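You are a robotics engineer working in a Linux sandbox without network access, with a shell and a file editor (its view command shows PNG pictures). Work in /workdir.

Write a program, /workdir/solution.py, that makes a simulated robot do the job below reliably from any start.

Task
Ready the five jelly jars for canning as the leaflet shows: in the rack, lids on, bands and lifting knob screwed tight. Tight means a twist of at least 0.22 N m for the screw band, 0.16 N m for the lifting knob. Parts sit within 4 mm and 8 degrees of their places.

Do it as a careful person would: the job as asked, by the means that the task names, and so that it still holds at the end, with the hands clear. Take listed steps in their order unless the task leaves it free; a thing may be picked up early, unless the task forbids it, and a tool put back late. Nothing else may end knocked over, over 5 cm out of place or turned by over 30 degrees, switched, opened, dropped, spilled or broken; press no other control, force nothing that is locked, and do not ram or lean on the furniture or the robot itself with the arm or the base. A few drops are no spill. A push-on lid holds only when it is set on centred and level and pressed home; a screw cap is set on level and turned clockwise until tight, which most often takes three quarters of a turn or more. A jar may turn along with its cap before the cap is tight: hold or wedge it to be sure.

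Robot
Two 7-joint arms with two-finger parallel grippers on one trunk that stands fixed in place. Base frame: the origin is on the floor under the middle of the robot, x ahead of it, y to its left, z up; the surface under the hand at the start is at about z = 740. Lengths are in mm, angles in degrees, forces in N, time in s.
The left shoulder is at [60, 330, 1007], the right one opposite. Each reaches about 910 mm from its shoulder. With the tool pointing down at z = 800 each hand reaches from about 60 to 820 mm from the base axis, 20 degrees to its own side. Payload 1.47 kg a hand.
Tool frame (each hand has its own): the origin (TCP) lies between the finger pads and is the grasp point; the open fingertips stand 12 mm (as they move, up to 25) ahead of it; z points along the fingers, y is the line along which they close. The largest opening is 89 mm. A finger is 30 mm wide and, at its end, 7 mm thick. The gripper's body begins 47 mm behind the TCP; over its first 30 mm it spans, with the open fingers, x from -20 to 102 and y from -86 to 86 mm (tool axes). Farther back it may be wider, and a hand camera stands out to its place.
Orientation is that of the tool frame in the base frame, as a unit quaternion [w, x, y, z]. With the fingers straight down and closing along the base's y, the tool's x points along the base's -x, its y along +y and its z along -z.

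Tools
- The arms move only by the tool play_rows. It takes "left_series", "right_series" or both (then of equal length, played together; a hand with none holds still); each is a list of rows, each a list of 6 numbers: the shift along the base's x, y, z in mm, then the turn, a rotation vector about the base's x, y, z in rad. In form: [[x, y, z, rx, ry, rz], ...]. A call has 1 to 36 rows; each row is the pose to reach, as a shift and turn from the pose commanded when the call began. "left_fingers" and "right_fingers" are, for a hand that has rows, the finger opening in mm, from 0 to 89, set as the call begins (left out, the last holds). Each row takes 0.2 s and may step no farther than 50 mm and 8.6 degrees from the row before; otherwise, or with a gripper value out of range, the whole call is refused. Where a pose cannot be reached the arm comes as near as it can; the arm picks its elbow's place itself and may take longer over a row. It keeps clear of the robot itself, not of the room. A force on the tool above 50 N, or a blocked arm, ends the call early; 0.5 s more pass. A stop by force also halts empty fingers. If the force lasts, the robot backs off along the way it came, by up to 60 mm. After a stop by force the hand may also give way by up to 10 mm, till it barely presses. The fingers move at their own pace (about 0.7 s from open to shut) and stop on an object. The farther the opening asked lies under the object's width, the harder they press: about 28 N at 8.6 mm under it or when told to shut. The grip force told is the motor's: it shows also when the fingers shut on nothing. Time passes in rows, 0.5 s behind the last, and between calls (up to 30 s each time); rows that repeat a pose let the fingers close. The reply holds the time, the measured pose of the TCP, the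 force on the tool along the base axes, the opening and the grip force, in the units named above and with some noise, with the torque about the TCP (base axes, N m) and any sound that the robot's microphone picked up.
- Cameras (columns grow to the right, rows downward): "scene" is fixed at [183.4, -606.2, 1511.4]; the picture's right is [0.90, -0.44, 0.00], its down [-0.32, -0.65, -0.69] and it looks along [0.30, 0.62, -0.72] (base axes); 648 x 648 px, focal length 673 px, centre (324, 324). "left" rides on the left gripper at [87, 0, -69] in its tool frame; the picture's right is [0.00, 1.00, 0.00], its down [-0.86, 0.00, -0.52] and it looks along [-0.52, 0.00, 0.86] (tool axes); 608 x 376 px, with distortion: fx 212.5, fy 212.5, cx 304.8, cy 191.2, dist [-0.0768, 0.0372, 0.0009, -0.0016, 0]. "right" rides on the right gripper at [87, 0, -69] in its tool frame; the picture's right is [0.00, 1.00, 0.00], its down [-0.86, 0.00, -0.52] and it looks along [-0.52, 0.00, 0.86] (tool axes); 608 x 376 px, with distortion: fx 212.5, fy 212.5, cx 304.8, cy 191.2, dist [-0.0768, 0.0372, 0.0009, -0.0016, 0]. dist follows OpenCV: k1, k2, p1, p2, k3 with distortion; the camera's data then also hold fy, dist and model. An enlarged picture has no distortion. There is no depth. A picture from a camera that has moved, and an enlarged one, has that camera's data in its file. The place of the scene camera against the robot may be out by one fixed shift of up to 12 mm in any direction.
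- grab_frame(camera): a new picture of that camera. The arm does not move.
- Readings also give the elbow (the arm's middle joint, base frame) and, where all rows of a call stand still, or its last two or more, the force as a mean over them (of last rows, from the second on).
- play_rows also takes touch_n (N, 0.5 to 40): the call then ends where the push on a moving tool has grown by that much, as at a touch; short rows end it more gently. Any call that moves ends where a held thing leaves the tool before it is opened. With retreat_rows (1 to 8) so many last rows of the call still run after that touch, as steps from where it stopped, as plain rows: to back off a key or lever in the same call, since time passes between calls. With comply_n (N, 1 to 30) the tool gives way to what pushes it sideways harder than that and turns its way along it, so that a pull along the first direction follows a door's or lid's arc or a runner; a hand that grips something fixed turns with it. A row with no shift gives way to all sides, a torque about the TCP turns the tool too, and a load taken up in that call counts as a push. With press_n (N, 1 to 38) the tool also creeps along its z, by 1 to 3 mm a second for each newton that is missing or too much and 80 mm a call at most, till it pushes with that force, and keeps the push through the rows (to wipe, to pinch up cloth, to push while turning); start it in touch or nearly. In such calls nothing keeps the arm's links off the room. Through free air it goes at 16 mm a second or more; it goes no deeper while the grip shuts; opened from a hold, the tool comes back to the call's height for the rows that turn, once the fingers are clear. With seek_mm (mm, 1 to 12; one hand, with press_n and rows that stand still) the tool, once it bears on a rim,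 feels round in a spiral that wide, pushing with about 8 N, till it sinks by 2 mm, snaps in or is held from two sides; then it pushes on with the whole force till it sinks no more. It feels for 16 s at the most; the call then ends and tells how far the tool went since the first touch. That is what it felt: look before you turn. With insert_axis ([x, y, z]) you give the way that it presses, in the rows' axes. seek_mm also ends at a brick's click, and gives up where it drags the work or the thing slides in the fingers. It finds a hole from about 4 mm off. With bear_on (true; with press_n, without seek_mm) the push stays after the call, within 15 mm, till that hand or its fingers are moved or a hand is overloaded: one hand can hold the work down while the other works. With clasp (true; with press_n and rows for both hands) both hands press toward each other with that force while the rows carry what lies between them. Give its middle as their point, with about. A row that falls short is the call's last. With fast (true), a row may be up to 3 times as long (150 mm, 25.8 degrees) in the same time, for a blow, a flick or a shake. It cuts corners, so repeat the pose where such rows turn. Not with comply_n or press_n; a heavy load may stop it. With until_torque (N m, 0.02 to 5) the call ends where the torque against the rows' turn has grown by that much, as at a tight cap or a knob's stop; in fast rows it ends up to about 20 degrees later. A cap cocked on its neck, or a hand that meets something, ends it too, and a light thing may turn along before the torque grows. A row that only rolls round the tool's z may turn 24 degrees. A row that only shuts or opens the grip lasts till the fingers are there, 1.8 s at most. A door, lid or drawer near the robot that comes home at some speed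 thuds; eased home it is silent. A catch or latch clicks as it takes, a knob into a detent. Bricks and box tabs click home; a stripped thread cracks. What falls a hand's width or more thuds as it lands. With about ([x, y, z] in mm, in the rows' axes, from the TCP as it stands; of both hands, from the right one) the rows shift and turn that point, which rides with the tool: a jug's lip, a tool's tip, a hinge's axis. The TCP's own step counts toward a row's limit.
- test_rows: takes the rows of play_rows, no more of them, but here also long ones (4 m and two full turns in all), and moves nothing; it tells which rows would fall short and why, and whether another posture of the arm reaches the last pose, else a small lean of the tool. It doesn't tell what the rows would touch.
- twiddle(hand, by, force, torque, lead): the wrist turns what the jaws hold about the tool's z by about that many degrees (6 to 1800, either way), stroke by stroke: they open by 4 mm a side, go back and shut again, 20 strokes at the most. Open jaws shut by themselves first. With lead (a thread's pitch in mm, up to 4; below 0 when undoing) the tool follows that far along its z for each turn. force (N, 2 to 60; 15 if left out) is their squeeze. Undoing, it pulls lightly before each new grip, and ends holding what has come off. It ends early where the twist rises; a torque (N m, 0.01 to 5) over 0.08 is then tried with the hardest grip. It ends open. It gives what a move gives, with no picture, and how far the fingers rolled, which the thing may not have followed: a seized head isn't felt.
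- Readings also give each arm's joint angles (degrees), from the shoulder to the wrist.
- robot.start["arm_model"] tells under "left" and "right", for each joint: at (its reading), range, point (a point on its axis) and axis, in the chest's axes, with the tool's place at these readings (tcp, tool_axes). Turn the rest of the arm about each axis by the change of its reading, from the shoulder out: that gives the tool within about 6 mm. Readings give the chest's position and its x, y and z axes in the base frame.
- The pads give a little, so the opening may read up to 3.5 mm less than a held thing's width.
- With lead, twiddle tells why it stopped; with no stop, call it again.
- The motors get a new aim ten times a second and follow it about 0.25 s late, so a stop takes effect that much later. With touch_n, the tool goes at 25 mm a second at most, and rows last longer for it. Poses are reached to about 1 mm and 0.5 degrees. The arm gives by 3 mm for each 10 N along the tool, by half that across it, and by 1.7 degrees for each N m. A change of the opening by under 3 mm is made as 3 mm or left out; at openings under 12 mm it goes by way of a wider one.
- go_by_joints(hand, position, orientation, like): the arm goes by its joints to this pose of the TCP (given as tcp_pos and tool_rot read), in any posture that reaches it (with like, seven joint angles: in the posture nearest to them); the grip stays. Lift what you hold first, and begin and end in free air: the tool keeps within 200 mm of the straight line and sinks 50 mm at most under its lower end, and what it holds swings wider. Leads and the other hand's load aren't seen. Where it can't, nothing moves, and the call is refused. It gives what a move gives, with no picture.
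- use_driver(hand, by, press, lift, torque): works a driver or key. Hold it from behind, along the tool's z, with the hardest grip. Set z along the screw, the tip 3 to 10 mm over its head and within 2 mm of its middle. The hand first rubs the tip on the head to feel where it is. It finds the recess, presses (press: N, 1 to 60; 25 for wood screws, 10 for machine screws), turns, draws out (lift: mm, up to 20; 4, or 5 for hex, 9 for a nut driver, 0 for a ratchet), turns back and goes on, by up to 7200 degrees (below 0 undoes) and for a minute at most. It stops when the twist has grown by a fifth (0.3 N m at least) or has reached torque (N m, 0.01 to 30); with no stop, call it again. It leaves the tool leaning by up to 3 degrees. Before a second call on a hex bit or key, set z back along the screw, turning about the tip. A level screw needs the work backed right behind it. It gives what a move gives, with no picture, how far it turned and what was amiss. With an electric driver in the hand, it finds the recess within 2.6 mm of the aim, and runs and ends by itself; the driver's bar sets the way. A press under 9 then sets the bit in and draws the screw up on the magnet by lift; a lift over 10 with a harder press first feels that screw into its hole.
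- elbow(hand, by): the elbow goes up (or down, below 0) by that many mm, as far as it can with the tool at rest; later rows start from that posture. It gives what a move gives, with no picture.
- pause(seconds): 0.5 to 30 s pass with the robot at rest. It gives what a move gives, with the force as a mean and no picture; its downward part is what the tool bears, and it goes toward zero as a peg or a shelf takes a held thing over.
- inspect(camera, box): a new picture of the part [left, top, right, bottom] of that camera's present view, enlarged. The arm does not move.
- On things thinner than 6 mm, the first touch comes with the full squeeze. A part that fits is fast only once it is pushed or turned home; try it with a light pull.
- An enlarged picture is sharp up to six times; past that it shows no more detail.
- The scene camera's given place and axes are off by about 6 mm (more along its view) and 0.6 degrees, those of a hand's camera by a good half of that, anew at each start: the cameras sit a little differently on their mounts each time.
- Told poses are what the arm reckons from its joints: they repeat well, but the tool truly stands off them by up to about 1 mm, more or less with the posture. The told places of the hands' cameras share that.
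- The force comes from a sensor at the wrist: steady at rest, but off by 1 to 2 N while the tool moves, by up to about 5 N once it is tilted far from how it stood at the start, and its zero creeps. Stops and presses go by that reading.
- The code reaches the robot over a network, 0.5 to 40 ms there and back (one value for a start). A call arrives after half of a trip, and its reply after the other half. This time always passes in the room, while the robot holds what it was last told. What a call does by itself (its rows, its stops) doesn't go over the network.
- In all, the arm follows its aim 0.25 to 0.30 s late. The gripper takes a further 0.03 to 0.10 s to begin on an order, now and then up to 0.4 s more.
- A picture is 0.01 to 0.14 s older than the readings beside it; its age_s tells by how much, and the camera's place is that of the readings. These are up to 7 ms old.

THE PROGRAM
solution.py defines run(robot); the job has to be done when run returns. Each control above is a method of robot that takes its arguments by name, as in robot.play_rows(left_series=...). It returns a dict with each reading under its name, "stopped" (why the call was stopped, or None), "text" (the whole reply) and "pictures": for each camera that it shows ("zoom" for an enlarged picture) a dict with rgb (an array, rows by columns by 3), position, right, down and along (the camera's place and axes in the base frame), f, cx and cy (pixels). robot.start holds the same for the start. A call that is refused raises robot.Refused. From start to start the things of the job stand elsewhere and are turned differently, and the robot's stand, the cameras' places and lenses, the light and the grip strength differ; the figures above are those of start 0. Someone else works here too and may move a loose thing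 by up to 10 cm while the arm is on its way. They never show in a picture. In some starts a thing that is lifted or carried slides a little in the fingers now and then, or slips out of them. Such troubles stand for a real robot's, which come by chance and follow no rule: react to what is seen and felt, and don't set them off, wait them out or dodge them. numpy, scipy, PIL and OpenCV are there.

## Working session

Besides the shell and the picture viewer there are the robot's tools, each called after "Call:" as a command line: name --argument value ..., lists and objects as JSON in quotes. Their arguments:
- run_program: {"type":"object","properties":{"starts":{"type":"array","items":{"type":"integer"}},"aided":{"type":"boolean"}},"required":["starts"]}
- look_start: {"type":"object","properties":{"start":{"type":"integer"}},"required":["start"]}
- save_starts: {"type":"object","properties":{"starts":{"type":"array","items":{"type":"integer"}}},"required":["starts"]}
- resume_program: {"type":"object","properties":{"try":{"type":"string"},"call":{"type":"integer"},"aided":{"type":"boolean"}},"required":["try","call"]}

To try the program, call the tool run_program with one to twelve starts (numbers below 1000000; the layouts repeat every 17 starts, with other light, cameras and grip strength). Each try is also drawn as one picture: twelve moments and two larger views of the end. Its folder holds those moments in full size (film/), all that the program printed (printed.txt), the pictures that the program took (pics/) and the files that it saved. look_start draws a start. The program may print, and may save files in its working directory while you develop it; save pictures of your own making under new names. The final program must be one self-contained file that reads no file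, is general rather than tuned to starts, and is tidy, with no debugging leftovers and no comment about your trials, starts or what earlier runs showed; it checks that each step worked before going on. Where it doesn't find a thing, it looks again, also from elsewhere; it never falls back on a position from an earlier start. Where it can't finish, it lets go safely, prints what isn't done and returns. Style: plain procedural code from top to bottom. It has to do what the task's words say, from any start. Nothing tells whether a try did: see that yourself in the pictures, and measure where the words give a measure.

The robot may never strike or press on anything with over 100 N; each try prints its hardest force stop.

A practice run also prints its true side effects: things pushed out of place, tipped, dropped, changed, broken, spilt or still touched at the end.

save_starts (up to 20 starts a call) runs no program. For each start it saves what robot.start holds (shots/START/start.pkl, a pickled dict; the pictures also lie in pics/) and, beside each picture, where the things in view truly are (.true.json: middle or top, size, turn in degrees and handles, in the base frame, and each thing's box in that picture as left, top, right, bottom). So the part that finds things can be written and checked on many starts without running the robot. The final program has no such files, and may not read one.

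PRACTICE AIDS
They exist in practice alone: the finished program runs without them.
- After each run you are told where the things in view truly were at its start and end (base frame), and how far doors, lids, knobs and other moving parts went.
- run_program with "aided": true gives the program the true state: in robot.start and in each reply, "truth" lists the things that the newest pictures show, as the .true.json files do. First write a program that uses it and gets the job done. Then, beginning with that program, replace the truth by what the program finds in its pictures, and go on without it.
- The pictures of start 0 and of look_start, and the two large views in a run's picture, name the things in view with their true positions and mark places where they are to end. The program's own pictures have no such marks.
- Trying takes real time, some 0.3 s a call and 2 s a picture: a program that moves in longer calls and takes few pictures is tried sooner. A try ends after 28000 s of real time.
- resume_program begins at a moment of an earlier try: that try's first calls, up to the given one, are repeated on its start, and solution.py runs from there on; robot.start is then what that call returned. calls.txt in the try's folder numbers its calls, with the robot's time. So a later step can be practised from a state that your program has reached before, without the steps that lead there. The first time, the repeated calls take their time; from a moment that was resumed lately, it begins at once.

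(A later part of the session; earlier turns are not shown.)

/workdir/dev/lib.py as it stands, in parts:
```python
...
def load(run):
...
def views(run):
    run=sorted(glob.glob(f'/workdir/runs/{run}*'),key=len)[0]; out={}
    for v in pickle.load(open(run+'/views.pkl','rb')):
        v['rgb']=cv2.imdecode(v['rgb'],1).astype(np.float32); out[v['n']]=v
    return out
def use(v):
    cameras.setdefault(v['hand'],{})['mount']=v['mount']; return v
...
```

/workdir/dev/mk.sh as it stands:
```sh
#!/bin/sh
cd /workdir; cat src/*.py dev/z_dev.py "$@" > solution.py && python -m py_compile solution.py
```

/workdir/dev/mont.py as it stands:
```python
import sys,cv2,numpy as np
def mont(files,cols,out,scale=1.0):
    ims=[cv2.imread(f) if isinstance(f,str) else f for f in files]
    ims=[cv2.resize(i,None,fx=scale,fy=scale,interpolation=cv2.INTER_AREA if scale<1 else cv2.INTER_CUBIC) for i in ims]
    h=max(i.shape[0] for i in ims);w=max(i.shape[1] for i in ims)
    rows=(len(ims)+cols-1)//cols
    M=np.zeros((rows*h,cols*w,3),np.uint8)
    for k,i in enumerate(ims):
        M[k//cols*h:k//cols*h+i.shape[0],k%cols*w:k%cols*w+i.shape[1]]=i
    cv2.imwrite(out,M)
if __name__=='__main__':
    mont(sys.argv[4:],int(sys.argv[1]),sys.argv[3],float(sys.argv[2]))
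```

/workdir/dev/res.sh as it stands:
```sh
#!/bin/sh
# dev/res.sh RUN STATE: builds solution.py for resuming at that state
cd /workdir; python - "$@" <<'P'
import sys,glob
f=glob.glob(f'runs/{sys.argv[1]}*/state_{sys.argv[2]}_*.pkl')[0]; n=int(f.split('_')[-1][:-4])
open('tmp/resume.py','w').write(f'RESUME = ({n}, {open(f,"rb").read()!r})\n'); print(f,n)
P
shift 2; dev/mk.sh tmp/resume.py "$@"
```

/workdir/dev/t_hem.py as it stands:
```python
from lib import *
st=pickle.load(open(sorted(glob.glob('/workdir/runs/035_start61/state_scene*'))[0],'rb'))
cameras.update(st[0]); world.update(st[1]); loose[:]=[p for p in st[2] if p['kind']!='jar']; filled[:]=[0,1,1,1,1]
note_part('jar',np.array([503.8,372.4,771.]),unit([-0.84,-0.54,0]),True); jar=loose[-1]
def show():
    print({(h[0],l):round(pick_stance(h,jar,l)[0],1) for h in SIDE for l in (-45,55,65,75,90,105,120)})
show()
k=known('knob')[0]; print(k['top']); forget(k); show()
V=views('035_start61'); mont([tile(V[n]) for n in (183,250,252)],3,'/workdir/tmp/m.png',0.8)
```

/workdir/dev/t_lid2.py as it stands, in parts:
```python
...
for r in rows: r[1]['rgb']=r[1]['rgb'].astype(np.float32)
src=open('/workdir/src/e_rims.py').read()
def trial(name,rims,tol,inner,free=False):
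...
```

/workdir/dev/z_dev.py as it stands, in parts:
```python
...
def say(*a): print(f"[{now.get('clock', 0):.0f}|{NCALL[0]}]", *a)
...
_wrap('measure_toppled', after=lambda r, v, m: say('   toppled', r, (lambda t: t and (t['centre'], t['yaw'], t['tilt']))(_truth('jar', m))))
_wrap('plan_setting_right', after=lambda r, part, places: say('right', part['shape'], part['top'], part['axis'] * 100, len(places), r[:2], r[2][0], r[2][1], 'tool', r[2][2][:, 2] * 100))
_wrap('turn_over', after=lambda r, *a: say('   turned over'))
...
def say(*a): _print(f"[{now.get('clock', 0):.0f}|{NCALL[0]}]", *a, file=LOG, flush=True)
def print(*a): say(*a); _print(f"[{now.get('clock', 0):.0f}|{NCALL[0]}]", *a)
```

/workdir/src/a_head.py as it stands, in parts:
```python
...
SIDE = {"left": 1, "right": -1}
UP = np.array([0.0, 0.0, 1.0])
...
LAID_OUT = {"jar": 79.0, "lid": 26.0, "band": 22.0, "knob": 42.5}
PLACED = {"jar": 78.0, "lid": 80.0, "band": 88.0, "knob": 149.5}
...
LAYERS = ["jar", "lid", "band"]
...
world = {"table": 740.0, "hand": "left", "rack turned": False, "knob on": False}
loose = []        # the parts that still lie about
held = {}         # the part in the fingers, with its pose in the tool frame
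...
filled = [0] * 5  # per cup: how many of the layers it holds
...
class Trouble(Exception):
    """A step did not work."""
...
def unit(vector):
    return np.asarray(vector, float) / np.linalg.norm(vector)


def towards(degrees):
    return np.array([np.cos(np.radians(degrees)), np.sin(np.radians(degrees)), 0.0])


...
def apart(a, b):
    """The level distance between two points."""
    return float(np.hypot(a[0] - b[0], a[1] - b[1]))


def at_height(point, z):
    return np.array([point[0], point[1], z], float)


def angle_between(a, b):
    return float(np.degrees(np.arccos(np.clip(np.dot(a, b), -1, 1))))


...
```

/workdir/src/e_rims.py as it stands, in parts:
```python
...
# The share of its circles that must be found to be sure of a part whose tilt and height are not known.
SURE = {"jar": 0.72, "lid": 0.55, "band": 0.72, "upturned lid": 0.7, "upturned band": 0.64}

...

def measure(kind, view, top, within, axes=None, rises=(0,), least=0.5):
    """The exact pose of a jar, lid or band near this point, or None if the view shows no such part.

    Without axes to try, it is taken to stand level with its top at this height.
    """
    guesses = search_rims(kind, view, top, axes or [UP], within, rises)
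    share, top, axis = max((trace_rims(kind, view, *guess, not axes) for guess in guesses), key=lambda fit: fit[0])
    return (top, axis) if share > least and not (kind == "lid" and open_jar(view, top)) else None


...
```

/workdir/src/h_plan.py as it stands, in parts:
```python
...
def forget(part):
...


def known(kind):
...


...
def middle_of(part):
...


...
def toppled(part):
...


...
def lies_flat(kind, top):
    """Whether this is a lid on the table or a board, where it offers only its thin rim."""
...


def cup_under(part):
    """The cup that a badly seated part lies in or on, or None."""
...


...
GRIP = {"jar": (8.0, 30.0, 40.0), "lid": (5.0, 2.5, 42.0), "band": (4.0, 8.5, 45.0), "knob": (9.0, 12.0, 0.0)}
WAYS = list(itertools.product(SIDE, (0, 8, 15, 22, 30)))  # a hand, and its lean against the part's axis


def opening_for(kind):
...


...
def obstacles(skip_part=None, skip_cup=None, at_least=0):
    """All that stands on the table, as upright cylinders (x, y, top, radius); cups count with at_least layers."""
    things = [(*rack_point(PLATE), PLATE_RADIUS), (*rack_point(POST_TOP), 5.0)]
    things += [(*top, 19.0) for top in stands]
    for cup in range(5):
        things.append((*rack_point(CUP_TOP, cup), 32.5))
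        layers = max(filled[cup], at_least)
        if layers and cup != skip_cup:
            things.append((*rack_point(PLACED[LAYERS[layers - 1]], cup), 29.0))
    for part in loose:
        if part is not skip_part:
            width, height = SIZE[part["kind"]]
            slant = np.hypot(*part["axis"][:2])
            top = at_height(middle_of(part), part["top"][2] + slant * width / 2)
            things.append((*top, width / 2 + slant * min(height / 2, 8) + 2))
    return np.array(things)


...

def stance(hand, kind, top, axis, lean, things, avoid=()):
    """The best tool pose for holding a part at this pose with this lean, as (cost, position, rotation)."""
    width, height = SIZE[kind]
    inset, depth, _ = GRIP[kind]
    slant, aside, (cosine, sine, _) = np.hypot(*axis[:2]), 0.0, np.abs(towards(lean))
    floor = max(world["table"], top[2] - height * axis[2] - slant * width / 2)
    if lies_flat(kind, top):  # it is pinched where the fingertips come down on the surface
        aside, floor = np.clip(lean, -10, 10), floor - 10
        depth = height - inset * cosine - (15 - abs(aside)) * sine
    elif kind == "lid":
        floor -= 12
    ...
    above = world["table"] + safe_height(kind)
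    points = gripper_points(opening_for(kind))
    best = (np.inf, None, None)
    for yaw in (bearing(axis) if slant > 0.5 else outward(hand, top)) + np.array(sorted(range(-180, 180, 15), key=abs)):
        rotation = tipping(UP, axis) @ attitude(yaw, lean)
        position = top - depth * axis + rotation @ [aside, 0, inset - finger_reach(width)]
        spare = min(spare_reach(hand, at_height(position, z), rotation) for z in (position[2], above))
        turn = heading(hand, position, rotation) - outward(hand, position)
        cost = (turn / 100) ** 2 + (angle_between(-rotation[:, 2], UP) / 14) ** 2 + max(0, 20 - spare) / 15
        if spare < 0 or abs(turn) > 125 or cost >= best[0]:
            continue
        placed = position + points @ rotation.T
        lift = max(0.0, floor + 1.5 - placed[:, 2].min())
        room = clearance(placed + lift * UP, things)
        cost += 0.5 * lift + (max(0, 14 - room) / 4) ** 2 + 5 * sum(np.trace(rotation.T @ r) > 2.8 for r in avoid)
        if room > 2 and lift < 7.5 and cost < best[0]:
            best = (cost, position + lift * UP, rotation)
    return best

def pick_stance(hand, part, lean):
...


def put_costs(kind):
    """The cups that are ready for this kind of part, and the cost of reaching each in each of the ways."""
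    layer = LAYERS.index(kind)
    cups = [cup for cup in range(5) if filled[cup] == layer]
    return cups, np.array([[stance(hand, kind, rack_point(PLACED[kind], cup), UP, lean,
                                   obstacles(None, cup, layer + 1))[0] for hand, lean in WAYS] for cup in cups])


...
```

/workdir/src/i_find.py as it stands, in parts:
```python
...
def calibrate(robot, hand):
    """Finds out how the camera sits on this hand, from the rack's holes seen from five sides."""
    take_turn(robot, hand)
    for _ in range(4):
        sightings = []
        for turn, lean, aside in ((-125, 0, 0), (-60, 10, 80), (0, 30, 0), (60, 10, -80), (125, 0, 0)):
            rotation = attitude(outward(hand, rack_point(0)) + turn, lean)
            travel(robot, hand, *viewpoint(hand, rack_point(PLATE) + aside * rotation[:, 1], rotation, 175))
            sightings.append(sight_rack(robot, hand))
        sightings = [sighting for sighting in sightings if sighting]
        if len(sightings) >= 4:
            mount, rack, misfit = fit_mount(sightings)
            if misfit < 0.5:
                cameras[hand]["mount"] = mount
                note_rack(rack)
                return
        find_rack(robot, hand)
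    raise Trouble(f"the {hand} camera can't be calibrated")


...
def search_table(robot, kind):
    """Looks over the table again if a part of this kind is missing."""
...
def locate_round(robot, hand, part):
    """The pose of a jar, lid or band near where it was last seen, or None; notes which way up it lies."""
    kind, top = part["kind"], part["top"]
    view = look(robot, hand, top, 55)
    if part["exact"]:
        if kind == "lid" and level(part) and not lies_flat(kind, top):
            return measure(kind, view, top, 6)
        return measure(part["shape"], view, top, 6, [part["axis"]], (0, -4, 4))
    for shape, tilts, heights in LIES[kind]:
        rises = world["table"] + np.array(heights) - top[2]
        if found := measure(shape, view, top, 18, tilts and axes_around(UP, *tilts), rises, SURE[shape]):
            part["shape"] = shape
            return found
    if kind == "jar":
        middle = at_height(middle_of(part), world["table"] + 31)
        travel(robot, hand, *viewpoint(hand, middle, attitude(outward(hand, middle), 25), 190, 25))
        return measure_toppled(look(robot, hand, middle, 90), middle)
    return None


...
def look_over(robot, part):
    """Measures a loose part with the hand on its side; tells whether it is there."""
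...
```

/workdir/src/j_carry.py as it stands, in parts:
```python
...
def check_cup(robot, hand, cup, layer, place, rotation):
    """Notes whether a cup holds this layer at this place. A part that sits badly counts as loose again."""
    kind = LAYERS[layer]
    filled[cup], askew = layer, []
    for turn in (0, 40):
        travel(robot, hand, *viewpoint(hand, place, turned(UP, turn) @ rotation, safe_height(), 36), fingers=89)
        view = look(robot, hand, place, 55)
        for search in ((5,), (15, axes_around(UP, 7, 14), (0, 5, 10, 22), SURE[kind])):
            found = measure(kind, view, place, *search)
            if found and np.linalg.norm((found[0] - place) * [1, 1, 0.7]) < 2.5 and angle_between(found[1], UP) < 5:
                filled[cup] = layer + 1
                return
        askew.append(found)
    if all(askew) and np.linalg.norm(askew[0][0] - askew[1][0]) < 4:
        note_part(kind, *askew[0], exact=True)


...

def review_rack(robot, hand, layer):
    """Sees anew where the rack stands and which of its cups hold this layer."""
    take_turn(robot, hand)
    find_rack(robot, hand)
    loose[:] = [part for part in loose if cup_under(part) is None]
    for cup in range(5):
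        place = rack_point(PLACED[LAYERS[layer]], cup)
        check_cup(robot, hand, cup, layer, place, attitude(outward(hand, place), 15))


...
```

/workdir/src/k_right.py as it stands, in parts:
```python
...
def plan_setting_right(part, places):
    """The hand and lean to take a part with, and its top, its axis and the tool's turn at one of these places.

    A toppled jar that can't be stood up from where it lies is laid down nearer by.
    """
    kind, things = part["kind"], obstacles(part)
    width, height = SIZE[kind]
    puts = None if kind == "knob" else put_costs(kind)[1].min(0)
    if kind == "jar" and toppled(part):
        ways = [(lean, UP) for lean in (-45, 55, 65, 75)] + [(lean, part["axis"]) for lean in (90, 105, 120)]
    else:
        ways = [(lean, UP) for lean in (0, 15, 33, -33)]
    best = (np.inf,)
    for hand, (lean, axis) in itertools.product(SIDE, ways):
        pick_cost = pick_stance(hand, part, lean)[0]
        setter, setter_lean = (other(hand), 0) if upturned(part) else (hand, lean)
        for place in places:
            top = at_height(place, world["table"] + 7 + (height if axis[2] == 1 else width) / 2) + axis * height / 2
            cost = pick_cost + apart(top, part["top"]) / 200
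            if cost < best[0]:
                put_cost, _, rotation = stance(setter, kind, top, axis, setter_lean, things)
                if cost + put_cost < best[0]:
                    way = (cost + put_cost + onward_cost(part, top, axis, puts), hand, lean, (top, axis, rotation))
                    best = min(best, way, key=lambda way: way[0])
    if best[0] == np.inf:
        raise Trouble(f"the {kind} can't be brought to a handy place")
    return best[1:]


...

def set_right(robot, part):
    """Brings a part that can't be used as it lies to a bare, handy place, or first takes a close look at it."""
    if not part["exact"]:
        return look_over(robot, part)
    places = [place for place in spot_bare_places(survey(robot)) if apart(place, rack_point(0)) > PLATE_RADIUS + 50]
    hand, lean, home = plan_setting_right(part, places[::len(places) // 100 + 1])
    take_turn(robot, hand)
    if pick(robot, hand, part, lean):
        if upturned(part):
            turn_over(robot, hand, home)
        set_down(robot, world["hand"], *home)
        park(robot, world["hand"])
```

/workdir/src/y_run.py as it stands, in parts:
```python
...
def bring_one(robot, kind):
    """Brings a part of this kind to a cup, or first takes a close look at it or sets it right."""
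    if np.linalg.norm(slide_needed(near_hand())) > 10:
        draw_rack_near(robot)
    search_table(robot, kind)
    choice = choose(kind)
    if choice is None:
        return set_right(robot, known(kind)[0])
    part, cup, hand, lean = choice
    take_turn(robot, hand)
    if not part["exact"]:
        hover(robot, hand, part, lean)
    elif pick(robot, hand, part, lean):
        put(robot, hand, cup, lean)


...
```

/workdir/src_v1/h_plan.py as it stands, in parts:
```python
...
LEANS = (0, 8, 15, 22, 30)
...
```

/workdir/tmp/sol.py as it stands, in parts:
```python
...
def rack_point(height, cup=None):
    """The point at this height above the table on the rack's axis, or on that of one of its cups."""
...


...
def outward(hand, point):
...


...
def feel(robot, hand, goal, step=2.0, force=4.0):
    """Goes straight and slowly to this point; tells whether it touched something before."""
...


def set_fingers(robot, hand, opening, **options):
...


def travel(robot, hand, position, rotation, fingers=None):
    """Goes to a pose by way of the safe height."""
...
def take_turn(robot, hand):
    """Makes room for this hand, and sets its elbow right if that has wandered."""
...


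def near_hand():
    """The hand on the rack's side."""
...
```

View /workdir/tmp/m.png

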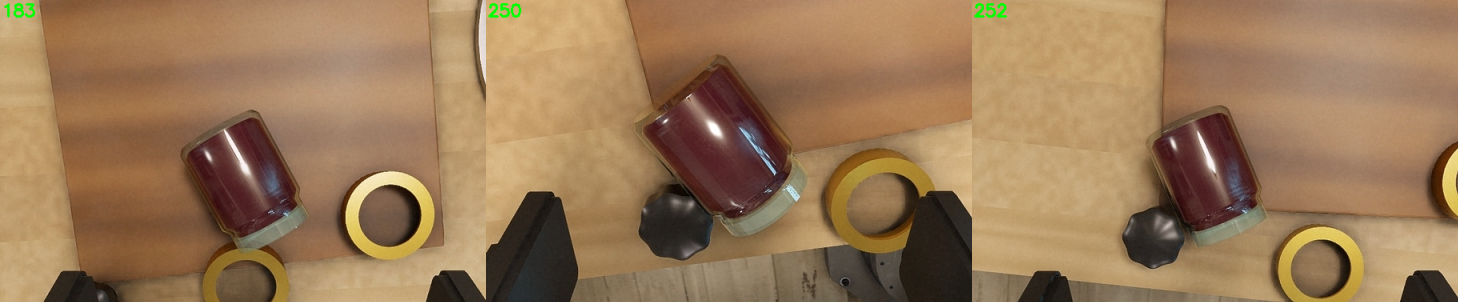

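```bash
cd /workdir; python - <<'P'
def edit(p,*pairs):
    s=open(p).read()
    for a,b in pairs:
        assert s.count(a)==1,(p,a); s=s.replace(a,b)
    open(p,'w').write(s)
edit('src/e_rims.py',('"lid": 0.55,','"lid": 0.78,'),('rises=(0,), least=0.5):','rises=(0,), least=0.42):'))
edit('src/i_find.py',('if misfit < 0.5:','if misfit < 1.5:'),
('''            part["shape"] = shape
            return found
''','''            part["shape"] = shape
            if shape == "lid" and not lies_flat(kind, found[0]) and angle_between(found[1], UP) < 7:
                return measure(kind, view, at_height(found[0], world["table"] + LAID_OUT[kind]), 8)  # on its peg
            return found
'''))
edit('src/h_plan.py',
('''            top = at_height(middle_of(part), part["top"][2] + slant * width / 2)
            things.append((*top, width / 2 + slant * min(height / 2, 8) + 2))
''','''            for share in (0.25, 0.75) if toppled(part) else (0.5,):
                top = at_height(part["top"] - share * height * part["axis"], part["top"][2] + slant * width / 2)
                things.append((*top, width / 2 + 2))
'''),
('''def stance(hand, kind, top, axis, lean, things, avoid=()):
    """The best tool pose for holding a part at this pose with this lean, as (cost, position, rotation)."""
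''','''def stance(hand, kind, top, axis, lean, things, avoid=(), closing=(0, 0, 0)):
    """The best tool pose for holding a part at this pose with this lean, as (cost, position, rotation).

    Tool turns like those to avoid cost more, and so does a line of closing other than the given one.
    """
'''),
('''max(0, 20 - spare) / 15
''','''max(0, 20 - spare) / 15
        cost += 20 * np.linalg.norm(np.cross(rotation[:, 1], closing)) ** 2
'''),
('''    """The cups that are ready for this kind of part, and the cost''','''    """The cups that still lack this kind of part, and the cost'''),
('if filled[cup] == layer]','if filled[cup] <= layer]'))
edit('src/j_carry.py',('''def review_rack(''','''def centre_lid(robot, part):
    """Pushes a lid that lies askew on its jar to the middle, by closing the fingers round the jar's neck."""
    cup = cup_under(part)
    place, things = rack_point(PLACED["lid"], cup), obstacles(part, cup)
    offset = at_height(part["top"] - place, 0)
    ways = [(*stance(hand, "lid", place, UP, lean, things, closing=unit(offset)), hand) for hand, lean in WAYS]
    _, position, rotation, hand = min(ways, key=lambda way: way[0])
    if position is None:
        raise Trouble("the lid is out of reach")
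    opening = min(89, opening_for("lid") + 2 * np.linalg.norm(offset))
    take_turn(robot, hand)
    travel(robot, hand, position + 20 * UP, rotation, fingers=opening)
    if feel(robot, hand, position, step=3):
        raise Trouble("the fingers met something beside the lid")
    set_fingers(robot, hand, GRIP["lid"][2])
    set_fingers(robot, hand, opening)
    forget(part)
    check_cup(robot, hand, cup, LAYERS.index("lid"), place, rotation)


def review_rack('''))
edit('src/y_run.py',('''    search_table(robot, kind)
    choice''','''    search_table(robot, kind)
    for part in known(kind):
        if kind == "lid" and cup_under(part) is not None:
            return centre_lid(robot, part)
    choice'''))
edit('src/k_right.py',
('''    A toppled jar that can't be stood up from where it lies is laid down nearer by.
''','''    A toppled jar that can't be stood up from where it lies is laid down nearer by. None if there is no way.
'''),
('''        for place in places:
''','''        for place in places[::len(places) // 100 + 1]:
'''),
('''    if best[0] == np.inf:
        raise Trouble(f"the {kind} can't be brought to a handy place")
    return best[1:]
''','''    return best[1:] or None
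'''),
('''def set_right(robot, part):''','''def plan_making_room(robot, part, places):
    """A neighbour that hems this part in, and the plan for taking that away."""
    middle, part["exact"] = middle_of(part), False
    for neighbour in sorted(loose, key=lambda each: apart(middle_of(each), middle)):
        if neighbour is not part and neighbour["kind"] != "lid" and apart(middle_of(neighbour), middle) < 90:
            far_places = [place for place in places if apart(place, middle) > 130]
            if look_over(robot, neighbour) and (plan := plan_setting_right(neighbour, far_places)):
                return neighbour, plan
    raise Trouble(f"the {part['kind']} can't be brought to a handy place")


def set_right(robot, part):'''),
('''    hand, lean, home = plan_setting_right(part, places[::len(places) // 100 + 1])
''','''    plan = plan_setting_right(part, places)
    if plan is None:
        part, plan = plan_making_room(robot, part, places)
    hand, lean, home = plan
'''))
s=open('dev/z_dev.py').read()
s=s.replace("after=lambda r, part, places: say('right', part['shape'], part['top'], part['axis'] * 100, len(places), r[:2], r[2][0], r[2][1], 'tool', r[2][2][:, 2] * 100))","after=lambda r, part, places: say('right', part['shape'], part['top'], part['axis'] * 100, len(places), r and (r[:2], r[2][0], r[2][1], 'tool', r[2][2][:, 2] * 100)))\n_wrap('centre_lid', before=lambda robot, part: say('centre lid', cup_under(part), part['top'] - rack_point(80, cup_under(part))))")
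open('dev/z_dev.py','w').write(s)
P
awk 'length>120' src/*.py; cd dev; cat >> t_hem.py <<'P'
loose.append(k); k['top'][2]=775.5; k['exact']=True
print({(h[0],l):round(pick_stance(h,k,l)[0],1) for h in SIDE for l in (0,15,33,-33)})
P
python t_hem.py | tail -1; ls ../runs/035_start61/ ../runs/035_start63; sed -n '255,275p' ../runs/035_start61/calls.txt | cut -c1-100
```

```text
{('l', 0): inf, ('l', 15): inf, ('l', 33): inf, ('l', -33): inf, ('r', 0): inf, ('r', 15): inf, ('r', 33): inf, ('r', -33): inf}
../runs/035_start61/:
calls.txt
film
film.png
log.txt
pics
printed.txt
solution.py
state_00_47.pkl
state_scene_43.pkl
views.pkl

../runs/035_start63:
calls.txt
film
film.png
log.txt
pics
printed.txt
solution.py
state_00_59.pkl
state_10_159.pkl
state_scene_55.pkl
views.pkl
255 341.9 s play_rows
256 341.9 s inspect
257 341.9 s inspect
258 343.3 s play_rows
259 343.3 s inspect
260 343.3 s inspect
261 344.7 s play_rows
262 344.7 s inspect
263 344.7 s inspect
264 346.9 s play_rows
265 346.9 s inspect
266 346.9 s inspect
267 348.5 s play_rows
268 348.5 s inspect
269 348.5 s inspect
270 349.9 s play_rows
271 349.9 s inspect
272 349.9 s inspect
273 352.1 s go_by_joints
274 354.7 s go_by_joints
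275 358.2 s play_rows
```

```bash
cd /workdir/dev; cat >> t_hem.py <<'P'
k['top'][:2]+=9*np.array([-0.54,0.84])
print({(h[0],l):round(pick_stance(h,k,l)[0],1) for h in SIDE for l in (0,15,33,-33)})
st=list(pickle.load(open(sorted(glob.glob('/workdir/runs/035_start61/state_scene*'))[0],'rb')))
st[2]=[p for p in st[2] if p['kind']!='jar']; st[4]=[0,1,1,1,1]
open('/workdir/runs/035_start61/state_hem_227.pkl','wb').write(pickle.dumps(tuple(st)))
P
python t_hem.py | tail -1; sed -n '224,232p' ../runs/035_start61/calls.txt; cd ..; cat > tmp/stop.py <<'P'
_ns = next_step
def next_step(robot):
    if min(filled) >= STOP_AT: raise SystemError('enough')
    _ns(robot)
STOP_AT = 1
P
dev/res.sh 035_start61 hem tmp/stop.py
```

```text
{('l', 0): np.float64(3.0), ('l', 15): np.float64(5.5), ('l', 33): np.float64(10.6), ('l', -33): np.float64(11.6), ('r', 0): inf, ('r', 15): inf, ('r', 33): inf, ('r', -33): inf}
224 311.0 s play_rows
225 311.1 s inspect
226 312.4 s play_rows
227 312.4 s inspect
228 313.6 s play_rows
229 316.7 s go_by_joints
230 318.9 s play_rows
231 318.9 s inspect
232 318.9 s inspect
runs/035_start61/state_hem_227.pkl 227
```

Call:
resume_program --try "035_start61" --call 227 --aided true

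```text
start 61: the program ran to its end; ended at 480 s after 126 calls; force stops 0; side effects: none; picture: runs/036_start61/film.png
truly, at the start (base frame, mm): canner rack middle [665.0, 40.0, 799.0], turned -94.0 degrees; plum jelly jar middle [640.0, 393.0, 783.0], turned -87.0 degrees; flat jar lid middle [630.0, -142.0, 763.0], turned -90.0 degrees; plum jelly jar middle [645.0, 305.0, 783.0], turned -87.0 degrees; flat jar lid middle [630.0, -230.0, 763.0], turned -90.0 degrees; plum jelly jar middle [490.0, 111.0, 776.0], turned 62.0 degrees; flat jar lid middle [630.0, -318.0, 763.0], turned -90.0 degrees; plum jelly jar middle [748.0, 350.0, 783.0], turned -70.0 degrees; flat jar lid middle [718.0, -142.0, 763.0], turned -90.0 degrees; plum jelly jar middle [728.0, 202.0, 783.0], turned -173.0 degrees; flat jar lid middle [718.0, -230.0, 763.0], turned -90.0 degrees; screw band middle [560.0, -454.0, 748.0], turned -171.0 degrees; screw band middle [490.0, -229.0, 753.0], turned -111.0 degrees; screw band middle [542.0, -318.0, 755.0], turned 90.0 degrees; screw band middle [526.0, 301.0, 755.0], turned -17.0 degrees; screw band middle [562.0, 212.0, 755.0], turned 93.0 degrees
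truly, at the end (base frame, mm): canner rack middle [664.0, 39.0, 799.0], turned -94.0 degrees; plum jelly jar middle [691.0, 108.0, 782.0], turned -85.0 degrees; flat jar lid middle [630.0, -142.0, 763.0], turned -90.0 degrees; plum jelly jar middle [609.0, 86.0, 782.0], turned -108.0 degrees; flat jar lid middle [630.0, -230.0, 763.0], turned -90.0 degrees; plum jelly jar middle [603.0, 1.0, 782.0], turned 13.0 degrees; flat jar lid middle [630.0, -318.0, 763.0], turned -90.0 degrees; plum jelly jar middle [682.0, -31.0, 782.0], turned -102.0 degrees; flat jar lid middle [718.0, -142.0, 763.0], turned -90.0 degrees; plum jelly jar middle [738.0, 35.0, 782.0], turned -2.0 degrees; flat jar lid middle [718.0, -230.0, 763.0], turned -90.0 degrees; screw band middle [560.0, -454.0, 748.0], turned -171.0 degrees; screw band middle [490.0, -229.0, 753.0], turned -111.0 degrees; screw band middle [542.0, -318.0, 755.0], turned 90.0 degrees; screw band middle [480.0, 311.0, 748.0], turned -19.0 degrees; screw band middle [550.0, 214.0, 755.0], turned 96.0 degrees
[480|353] ~~~~~~~~~~~~~~~~~~~~~~~~~~^^^^^^^
  File "solution.py", line 1691, in run
    next_step(robot)
    ~~~~~~~~~^^^^^^^
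  File "solution.py", line 1791, in next_step
    if min(filled) >= STOP_AT: raise SystemError('enough')
                               ^^^^^^^^^^^^^^^^^^^^^^^^^^^
SystemError: enough
```

```bash
cd /workdir; grep -E "right |pick|Mishap|toppled|set down" runs/036_start61/log.txt | cut -c1-170; cat > tmp/x2.py <<'P'
_fp = find_place
OFF = [(5, 0), (7, 100), (9, 200), (4, 300), (6, 45)]
def find_place(robot, hand, cup, lean):
    place, rotation = _fp(robot, hand, cup, lean)
    if held['kind'] == 'lid':
        r, a = OFF[cup]; place = place + r * towards(a)
    return place, rotation
_cc = check_cup
def check_cup(robot, hand, cup, layer, place, rotation):
    _cc(robot, hand, cup, layer, rack_point(PLACED[LAYERS[layer]], cup), rotation)
_ns = next_step
def next_step(robot):
    if min(filled) >= 2: raise SystemError('enough')
    _ns(robot)
P
dev/res.sh 035_start41 10 tmp/x2.py
```

```text
[335|252]    toppled (array([503.8, 372.4, 771. ]), array([-0.8, -0.5,  0. ])) ([535.0, 392.0, 774.0], 119.0, 90)
[347|272] right jar [503.8 372.4 771. ] [-83.9 -54.5   0. ] 110 None
[364|280] right knob [489.5 417.9 774.6] [-16.3 -37.2  91.4] 88 (('left', 15), array([564.7, 520. , 782.5]), array([0., 0., 1.]), 'tool', array([ 24.2,   9.1, -96.6]))
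[364|280] pick knob left 15
[394|293]    set down [ -9  22 -11 116   7  37  -5]
[402|299]    toppled (array([502.9, 375.7, 771. ]), array([-0.9, -0.5,  0. ])) ([535.0, 392.0, 774.0], 119.0, 90)
[415|319] right jar [502.9 375.7 771. ] [-89.1 -45.4   0. ] 103 (('left', -45), array([564.7, 320. , 819. ]), array([0., 0., 1.]), 'tool', array([-51. , -49. , -70.7]))
[418|320] pick jar left -45
[445|331]    set down [-11  48   0  72  22  98  29]
[451|335] pick jar left 15
runs/035_start41/state_10_157.pkl 157
```

Call:
resume_program --try "035_start41" --call 157 --aided true

```text
start 41: the program ran to its end; ended at 658 s after 282 calls; force stops 0; side effects: none; picture: runs/037_start41/film.png
truly, at the start (base frame, mm): canner rack middle [696.0, 47.0, 799.0], turned -93.0 degrees; plum jelly jar middle [701.0, 406.0, 783.0], turned -95.0 degrees; flat jar lid middle [704.0, -145.0, 763.0], turned -92.0 degrees; plum jelly jar middle [693.0, 318.0, 783.0], turned -95.0 degrees; flat jar lid middle [701.0, -233.0, 763.0], turned -92.0 degrees; plum jelly jar middle [678.0, 244.0, 783.0], turned 162.0 degrees; flat jar lid middle [698.0, -321.0, 763.0], turned -92.0 degrees; plum jelly jar middle [778.0, 260.0, 783.0], turned 160.0 degrees; flat jar lid middle [792.0, -148.0, 763.0], turned -92.0 degrees; plum jelly jar middle [534.0, 130.0, 776.0], turned -168.0 degrees; flat jar lid middle [789.0, -236.0, 763.0], turned -92.0 degrees; screw band middle [628.0, -120.0, 755.0], turned 25.0 degrees; screw band middle [613.0, -231.0, 755.0], turned 88.0 degrees; screw band middle [578.0, -329.0, 755.0], turned -156.0 degrees; screw band middle [801.0, 442.0, 754.0], turned -33.0 degrees; screw band middle [616.0, 337.0, 755.0], turned 17.0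 degrees
truly, at the end (base frame, mm): canner rack middle [685.0, 48.0, 799.0], turned -93.0 degrees; plum jelly jar middle [624.0, 8.0, 782.0], turned 138.0 degrees; flat jar lid middle [626.0, 96.0, 819.0], turned -45.0 degrees; plum jelly jar middle [710.0, 117.0, 782.0], turned -76.0 degrees; flat jar lid middle [624.0, 8.0, 818.0], turned -104.0 degrees; plum jelly jar middle [629.0, 93.0, 782.0], turned 124.0 degrees; flat jar lid middle [707.0, -20.0, 819.0], turned -61.0 degrees; plum jelly jar middle [758.0, 44.0, 782.0], turned 144.0 degrees; flat jar lid middle [757.0, 44.0, 818.0], turned -70.0 degrees; plum jelly jar middle [702.0, -22.0, 782.0], turned 175.0 degrees; flat jar lid middle [710.0, 117.0, 818.0], turned -71.0 degrees; screw band middle [628.0, -120.0, 755.0], turned 25.0 degrees; screw band middle [613.0, -231.0, 755.0], turned 88.0 degrees; screw band middle [578.0, -329.0, 755.0], turned -156.0 degrees; screw band middle [801.0, 442.0, 754.0], turned -33.0 degrees; screw band middle [616.0, 337.0, 755.0], turned 17.0 degrees
[386|269] Mishap: the place for the lid can't be seen.
[658|439]     ~~~~~~~~~~~~~~~~~~~~~~~~~~~~~~~~~~^^^^^^^
  File "solution.py", line 1691, in run
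    next_step(robot)
    ~~~~~~~~~^^^^^^^
  File "solution.py", line 1801, in next_step
    if min(filled) >= 2: raise SystemError('enough')
                         ^^^^^^^^^^^^^^^^^^^^^^^^^^^
SystemError: enough
```

```bash
cd /workdir; grep -E "centre|Mishap|feel True|lid . (level|free) q.* 8[12][0-9]\.|NOT|!!" runs/037_start41/log.txt | grep -v upturned | cut -c1-150
```

```text
[272|173]    feel True [0.8 0.3 8.8] [-0.2, -0.7, 1.4]
[276|177]    lid r level q0.72 [623.7   5.4 820. ] d[ 1.5 -2.6  0. ] tilt 0.0 err [-2.3 -0.6 -1.5] t4
[276|177]    lid r free q0.92 [623.7   5.  819.2] d[ 1.5 -3.  -0.8] tilt 3.7 err [-2.2 -1.1 -2.3] t4
[278|179]    lid r level q0.76 [625.    4.4 820. ] d[ 2.9 -3.6 -0. ] tilt 0.0 err [-1.  -1.6 -1.5] t4
[278|179]    lid r free q0.99 [624.7   4.4 819.2] d[ 2.5 -3.6 -0.8] tilt 3.4 err [-1.2 -1.7 -2.3] t4
[278|179] centre lid 3 [ 1.5 -3.  -0.8]
[289|185]    lid r level q0.83 [623.5   7.5 820. ] d[ 1.3 -0.5 -0. ] tilt 0.1 err [-0.5 -0.5 -0.5] t0
[314|201]    feel True [1.2 0.5 6.6] [-0.1, -0.8, 0.7]
[318|205]    lid r level q0.80 [706.5 -18.5 820. ] d[4.2 4.2 0. ] tilt 0.0 err [-1.5 -1.5 -2.5] t6
[318|205]    lid r free q0.91 [707.7 -16.8 820.6] d[5.4 5.9 0.6] tilt 4.8 err [-0.1  0.3 -1.9] t6
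[320|207]    lid r level q0.74 [707.5 -18.2 820. ] d[ 5.3  4.5 -0. ] tilt 0.0 err [-0.5 -1.2 -2.5] t6
[320|207]    lid r free q0.92 [707.7 -14.8 824.7] d[5.4 7.9 4.7] tilt 6.4 err [-0.1  2.4  2.2] t6
[342|230]    lid r level q0.67 NOT FOUND near [ 704. -144.  766.]
[376|259]    jar r level q0.36 NOT FOUND near [702.3 -22.7 818. ]
[380|263]    jar r level q0.24 NOT FOUND near [702.3 -23.  818. ]
[384|267]    jar r level q0.28 NOT FOUND near [702.2 -22.5 818. ]
[386|269] Mishap: the place for the lid can't be seen.
[395|272]    feel True [ 0.5 -0.1 13.9] [-0.1, -0.7, 0.9]
[408|280]    lid l level q0.45 NOT FOUND near [757.2  45.9 820. ]
[408|280]    lid l free q0.81 NOT FOUND near [757.2  45.9 820. ]
[410|282]    lid l level q0.59 NOT FOUND near [757.2  45.9 820. ]
[410|282]    lid l free q0.86 NOT FOUND near [757.2  45.9 820. ]
[413|284]    lid l level q0.57 NOT FOUND near [710.3 117.8 820. ]
[413|284]    lid l free q0.81 NOT FOUND near [710.3 117.8 820. ]
[415|286]    lid l level q0.61 NOT FOUND near [710.3 117.8 820. ]
[415|286]    lid l free q0.78 NOT FOUND near [710.3 117.8 820. ]
[418|288]    lid l level q0.67 NOT FOUND near [627.5  95.5 820. ]
[418|288]    lid l free q0.83 NOT FOUND near [627.5  95.5 820. ]
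[420|290]    lid l level q0.61 NOT FOUND near [627.5  95.5 820. ]
[420|290]    lid l free q0.82 NOT FOUND near [627.5  95.5 820. ]
[423|292]    lid l level q1.00 [623.9   9.1 819.9] d[ 0.7 -0.7 -0.1] tilt 0.1 err [-0.1  1.1 -0.6] t0
[425|295]    lid l level q0.86 [707.1 -15.1 820. ] d[3.9 5.8 0. ] tilt 0.0 err [-0.9  1.9 -2.5] t6
[425|295]    lid l free q1.00 [707.4 -15.3 819.9] d[ 4.1  5.6 -0.1] tilt 6.1 err [-0.4  1.9 -2.6] t6
[427|297]    lid l level q0.85 [707.5 -16.  820. ] d[ 4.3  4.8 -0. ] tilt 0.0 err [-0.5  1.  -2.5] t6
[427|297]    lid l free q0.99 [707.8 -15.9 819.7] d[ 4.6  5.  -0.3] tilt 5.7 err [ 0.   1.3 -2.7] t6
[427|297] centre lid 4 [ 4.1  5.6 -0.1]
[438|303]    lid l level q0.92 [707.1 -22.9 820. ] d[ 3.8 -2.   0. ] tilt 0.0 err [ 0.1  1.1 -1.5] t5
[438|303]    lid l free q1.00 [706.  -22.4 819.7] d[ 2.8 -1.6 -0.3] tilt 4.7 err [-0.8  1.5 -1.7] t5
[441|305]    lid l level q0.81 [706.9 -23.2 820. ] d[ 3.6 -2.3  0. ] tilt 0.0 err [-0.1  0.8 -1.5] t5
[441|305]    lid l free q0.97 [706.  -23.1 819.9] d[ 2.7 -2.2 -0.1] tilt 4.7 err [-0.8  0.8 -1.6] t5
[441|305] centre lid 4 [ 2.8 -1.6 -0.3]
[461|313]    lid r level q0.98 [704.4 -24.5 820. ] d[ 1.1 -3.7 -0. ] tilt 0.0 err [-0.6 -0.5 -1.5] t4
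[461|313]    lid r free q0.97 [704.1 -24.7 819.2] d[ 0.8 -3.9 -0.8] tilt 3.5 err [-0.8 -0.8 -2.3] t4
[464|315]    lid r level q0.82 [705.1 -24.5 820. ] d[ 1.8 -3.6  0. ] tilt 0.0 err [ 0.1 -0.5 -1.5] t4
[464|315]    lid r free q0.99 [705.  -24.4 819. ] d[ 1.7 -3.6 -1. ] tilt 4.0 err [ 0.1 -0.5 -2.5] t4
[464|315] centre lid 4 [ 0.8 -3.9 -0.8]
[475|321]    lid r level q0.81 [704.8 -20.7 820. ] d[ 1.5  0.1 -0. ] tilt 0.0 err [-2.2 -0.7 -2.5] t6
[498|337]    feel True [1.  0.2 8. ] [0.6, -0.8, 1.5]
[502|341]    lid r level q0.41 NOT FOUND near [627.5  95.5 820. ]
[502|341]    lid r free q0.88 [618.7  88.8 819.5] d[-8.8 -6.7 -0.5] tilt 9.3 err [-1.7 -1.4 -3. ] t9
[505|343]    lid r level q0.43 [625.4  92.5 820. ] d[-2.1 -2.9  0. ] tilt 0.0 err [ 5.4  2.5 -2.5] t9
[505|343]    lid r free q0.99 [619.5  88.5 819.6] d[-8.  -7.  -0.4] tilt 9.4 err [-0.9 -1.7 -2.8] t9
[505|343] centre lid 2 [-8.8 -6.7 -0.5]
[521|351]    lid l level q0.62 [625.   98.7 820. ] d[-2.5  3.3 -0. ] tilt 0.0 err [ 0.   1.7 -2.5] t6
[521|351]    lid l free q0.97 [624.6  99.2 820.2] d[-2.8  3.7  0.2] tilt 6.3 err [-0.5  2.4 -2.2] t6
[523|353]    lid l level q0.65 [623.3  99.4 820. ] d[-4.1  3.9 -0. ] tilt 0.0 err [-1.7  2.4 -2.5] t6
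[523|353]    lid l free q0.99 [624.7  98.6 820.1] d[-2.8  3.1  0.1] tilt 6.4 err [-0.5  1.8 -2.4] t6
[523|353] centre lid 2 [-2.8  3.7  0.2]
[543|361]    lid r level q0.89 [625.8  95.4 820. ] d[-1.7 -0.1  0. ] tilt 0.0 err [-0.2 -0.6 -1.5] t5
[547|363]    lid r level q0.67 NOT FOUND near [ 788. -234.  766.]
[567|377]    feel True [ 0.1  0.6 13.4] [0.1, -0.2, 1.3]
[576|385]    feel True [ 0.1  0.3 13.5] [0.4, -0.3, 1.5]
[585|393]    feel True [ 0.8 -0.7  8.5] [0.4, -1.6, 1.4]
[589|397]    lid r level q0.46 [707.3 116.1 820. ] d[-3.  -1.8 -0. ] tilt 0.0 err [ 4.3  1.1 -2.5] t8
[589|397]    lid r free q0.99 [702.2 114.1 821.5] d[-8.2 -3.7  1.5] tilt 12.6 err [-1.4 -0.8 -0.9] t8
[592|399]    lid r level q0.48 [705.7 117.6 820. ] d[-4.6 -0.2 -0. ] tilt 0.0 err [ 2.7  2.6 -2.5] t8
[592|399]    lid r free q0.99 [702.7 114.4 819.6] d[-7.6 -3.4 -0.4] tilt 8.5 err [-0.6 -0.8 -2.9] t8
[592|399] centre lid 1 [-8.2 -3.7  1.5]
[608|407]    lid l level q0.95 [709.5 119.  820. ] d[-0.9  1.2 -0. ] tilt 0.1 err [-0.5  2.  -0.5] t0
[616|411]    lid r level q0.66 NOT FOUND near [ 792. -146.  766.]
[636|425]    feel True [ 0.5 -0.1  6.9] [-0.3, 0.2, 0.5]
[640|429]    lid r level q0.48 [757.8  41.1 820. ] d[ 0.6 -4.8 -0. ] tilt 0.0 err [ 4.8  2.1 -2.5] t7
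[640|429]    lid r free q0.98 [752.4  39.1 819.5] d[-4.8 -6.8 -0.5] tilt 6.8 err [-0.8 -0.1 -3. ] t7
[642|431]    lid r level q0.39 NOT FOUND near [757.2  45.9 820. ]
[642|431]    lid r free q1.00 [753.1  39.3 819.6] d[-4.1 -6.6 -0.4] tilt 7.0 err [-0.1  0.  -2.9] t7
[642|431] centre lid 0 [-4.8 -6.8 -0.5]
[658|439]    lid l level q0.97 [757.1  45.3 819.9] d[-0.1 -0.6 -0.1] tilt 0.1 err [ 0.1  1.3 -0.6] t0
```

```bash
cd /workdir/dev; cat > t_lid4.py <<'P'
from lib import *
import re
out=[]
for d in sorted(glob.glob('/workdir/runs/03[457]_*')):
    V=views(d.split('/')[-1]); seen=set()
    for l in open(d+'/log.txt'):
        m=re.match(r'\[\d+\|(\d+)\]\s+lid \w level q(\S+) (?:NOT FOUND near )?\[([^\]]*)\]',l)
        if m and int(m[1]) in V and m[1] not in seen:
            seen.add(m[1]); v=use(V[int(m[1])]); p=np.array(m[3].split(),float)
            if v['held'] or abs(p[2]-820)>1: continue
            ts=[t for t in v['truth'] or [] if t['name'].endswith('lid')]
            t=min(ts,key=lambda t:np.linalg.norm(t['centre']-p))
            if np.linalg.norm(t['centre']-p)>12: continue
            f=measure('lid',v,p,3,[UP])
            out.append((t['tilt'],angle_between(f[1],UP) if f else -1,d[-11:],m[1]))
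s=np.array([o[1] for o in out if o[0]<=1]); print(len(s),np.percentile(s,[0,50,90,95,99,100]).round(1),(s>2.5).sum())
print([(o[0],round(o[1],1),o[2]) for o in out if o[0]>1])
P
python t_lid4.py
```

```text
127 [ 0.   0.6  3.3  4.1 33.7 37.6] 29
[(4, 4.3, '035_start63'), (4, 4.2, '035_start63'), (7, 6.6, '035_start63'), (7, 6.8, '035_start63'), (7, 6.8, '035_start63'), (7, 7.5, '035_start63'), (7, 6.7, '035_start63'), (7, 7.4, '035_start63'), (7, 6.6, '035_start63'), (7, 7.5, '035_start63'), (4, 3.6, '037_start41'), (4, 3.5, '037_start41'), (6, 4.2, '037_start41'), (6, 6.4, '037_start41'), (6, 6.2, '037_start41'), (6, 2.1, '037_start41'), (5, 4.7, '037_start41'), (5, 4.7, '037_start41'), (4, 3.5, '037_start41'), (4, 3.9, '037_start41'), (6, 1.3, '037_start41'), (9, -1, '037_start41'), (9, 12.1, '037_start41'), (6, 6.2, '037_start41'), (6, 6.5, '037_start41'), (5, 5.1, '037_start41'), (8, 9.5, '037_start41'), (8, 19.0, '037_start41'), (7, 27.0, '037_start41'), (7, 6.8, '037_start41')]
```

```bash
cd /workdir; cat > dev/ed.py <<'P'
def edit(p,*pairs):
    s=open('/workdir/'+p).read()
    for a,b in pairs:
        if isinstance(a,tuple): a=s[s.index(a[0]):s.index(a[1],s.index(a[0]))]
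        assert s.count(a)==1,(p,a); s=s.replace(a,b)
    open('/workdir/'+p,'w').write(s)
P
cd dev; python - <<'P'
from ed import edit
edit('src/j_carry.py',(('def centre_lid','def review_rack'),'''def centre_lid(robot, part):
    """Pushes a lid that lies askew on its jar to the middle: the fingers close round the neck, crosswise by turns."""
    hand, cup = near_hand(), cup_under(part)
    place, things = rack_point(PLACED["lid"], cup), obstacles(part, cup)
    opening = min(89, opening_for("lid") + 4 + 2 * apart(part["top"], place))
    take_turn(robot, hand)
    for way in (45, -45, 45, -45):
        closing = towards(outward(hand, place) + way)
        stances = [stance(hand, "lid", place, UP, lean, things, closing=closing) for lean in LEANS]
        _, position, rotation = min(stances, key=lambda each: each[0])
        if position is None:
            raise Trouble("the lid is out of reach")
        travel(robot, hand, position + 20 * UP, rotation, fingers=opening)
        if feel(robot, hand, position, step=3):
            raise Trouble("the fingers met something beside the lid")
        set_fingers(robot, hand, GRIP["lid"][2])
        set_fingers(robot, hand, opening)
    forget(part)
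    check_cup(robot, hand, cup, LAYERS.index("lid"), place, rotation)


'''),('np.linalg.norm(askew[0][0] - askew[1][0]) < 4','apart(askew[0][0], askew[1][0]) < 4'))
edit('src/h_plan.py',('''WAYS = list(itertools.product(SIDE, (0, 8, 15, 22, 30)))  # a hand, and its lean against the part's axis
''','''LEANS = (0, 8, 15, 22, 30)  # of the tool against the part's axis
WAYS = list(itertools.product(SIDE, LEANS))
'''))
P
cd ..; sed -i 's/^OFF = .*/OFF = [(5, 0), (7, 100), (9, 200), (4, 300), (6, 45)]\n_wrap("set_fingers", after=lambda r, robot, hand, o, **k: o > 64 and not held and say("   closing yaw", round(heading(hand, *pose(hand))), round(angle_between(-pose(hand)[1][:, 2], UP))))/' tmp/x2.py; awk 'length>120' src/*.py; dev/res.sh 035_start41 10 tmp/x2.py
```

```text
runs/035_start41/state_10_157.pkl 157
```

Call:
resume_program --try "035_start41" --call 157 --aided true

```text
start 41: the program ran to its end; ended at 1136 s after 532 calls; force stops 0; side effects: none; picture: runs/038_start41/film.png
truly, at the start (base frame, mm): canner rack middle [696.0, 47.0, 799.0], turned -93.0 degrees; plum jelly jar middle [701.0, 406.0, 783.0], turned -95.0 degrees; flat jar lid middle [704.0, -145.0, 763.0], turned -92.0 degrees; plum jelly jar middle [693.0, 318.0, 783.0], turned -95.0 degrees; flat jar lid middle [701.0, -233.0, 763.0], turned -92.0 degrees; plum jelly jar middle [678.0, 244.0, 783.0], turned 162.0 degrees; flat jar lid middle [698.0, -321.0, 763.0], turned -92.0 degrees; plum jelly jar middle [778.0, 260.0, 783.0], turned 160.0 degrees; flat jar lid middle [792.0, -148.0, 763.0], turned -92.0 degrees; plum jelly jar middle [534.0, 130.0, 776.0], turned -168.0 degrees; flat jar lid middle [789.0, -236.0, 763.0], turned -92.0 degrees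; screw band middle [628.0, -120.0, 755.0], turned 25.0 degrees; screw band middle [613.0, -231.0, 755.0], turned 88.0 degrees; screw band middle [578.0, -329.0, 755.0], turned -156.0 degrees; screw band middle [801.0, 442.0, 754.0], turned -33.0 degrees; screw band middle [616.0, 337.0, 755.0], turned 17.0 degrees
truly, at the end (base frame, mm): canner rack middle [684.0, 48.0, 799.0], turned -93.0 degrees; plum jelly jar middle [623.0, 9.0, 782.0], turned 138.0 degrees; flat jar lid middle [628.0, 95.0, 818.0], turned -79.0 degrees; plum jelly jar middle [711.0, 116.0, 782.0], turned -78.0 degrees; flat jar lid middle [702.0, -24.0, 818.0], turned -86.0 degrees; plum jelly jar middle [628.0, 95.0, 782.0], turned 122.0 degrees; flat jar lid middle [623.0, 9.0, 818.0], turned -63.0 degrees; plum jelly jar middle [756.0, 43.0, 782.0], turned 139.0 degrees; flat jar lid middle [756.0, 44.0, 818.0], turned -90.0 degrees; plum jelly jar middle [702.0, -24.0, 782.0], turned 176.0 degrees; flat jar lid middle [710.0, 116.0, 818.0], turned -14.0 degrees; screw band middle [628.0, -120.0, 755.0], turned 26.0 degrees; screw band middle [613.0, -231.0, 755.0], turned 88.0 degrees; screw band middle [578.0, -329.0, 755.0], turned -156.0 degrees; screw band middle [801.0, 442.0, 754.0], turned -33.0 degrees; screw band middle [616.0, 337.0, 755.0], turned 17.0 degrees
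[546|325] Mishap: the lid does not go into its place.
[633|385] Mishap: the lid does not go into its place.
[808|489] Mishap: the lid does not go into its place.
[893|547] Mishap: the lid does not go into its place.
[1017|623] Mishap: the lid does not go into its place.
[1136|689]     ~~~~~~~~~~~~~~~~~~~~~~~~~~~~~~~~~~^^^^^^^
  File "solution.py", line 1693, in run
    next_step(robot)
    ~~~~~~~~~^^^^^^^
  File "solution.py", line 1804, in next_step
    if min(filled) >= 2: raise SystemError('enough')
                         ^^^^^^^^^^^^^^^^^^^^^^^^^^^
SystemError: enough
```

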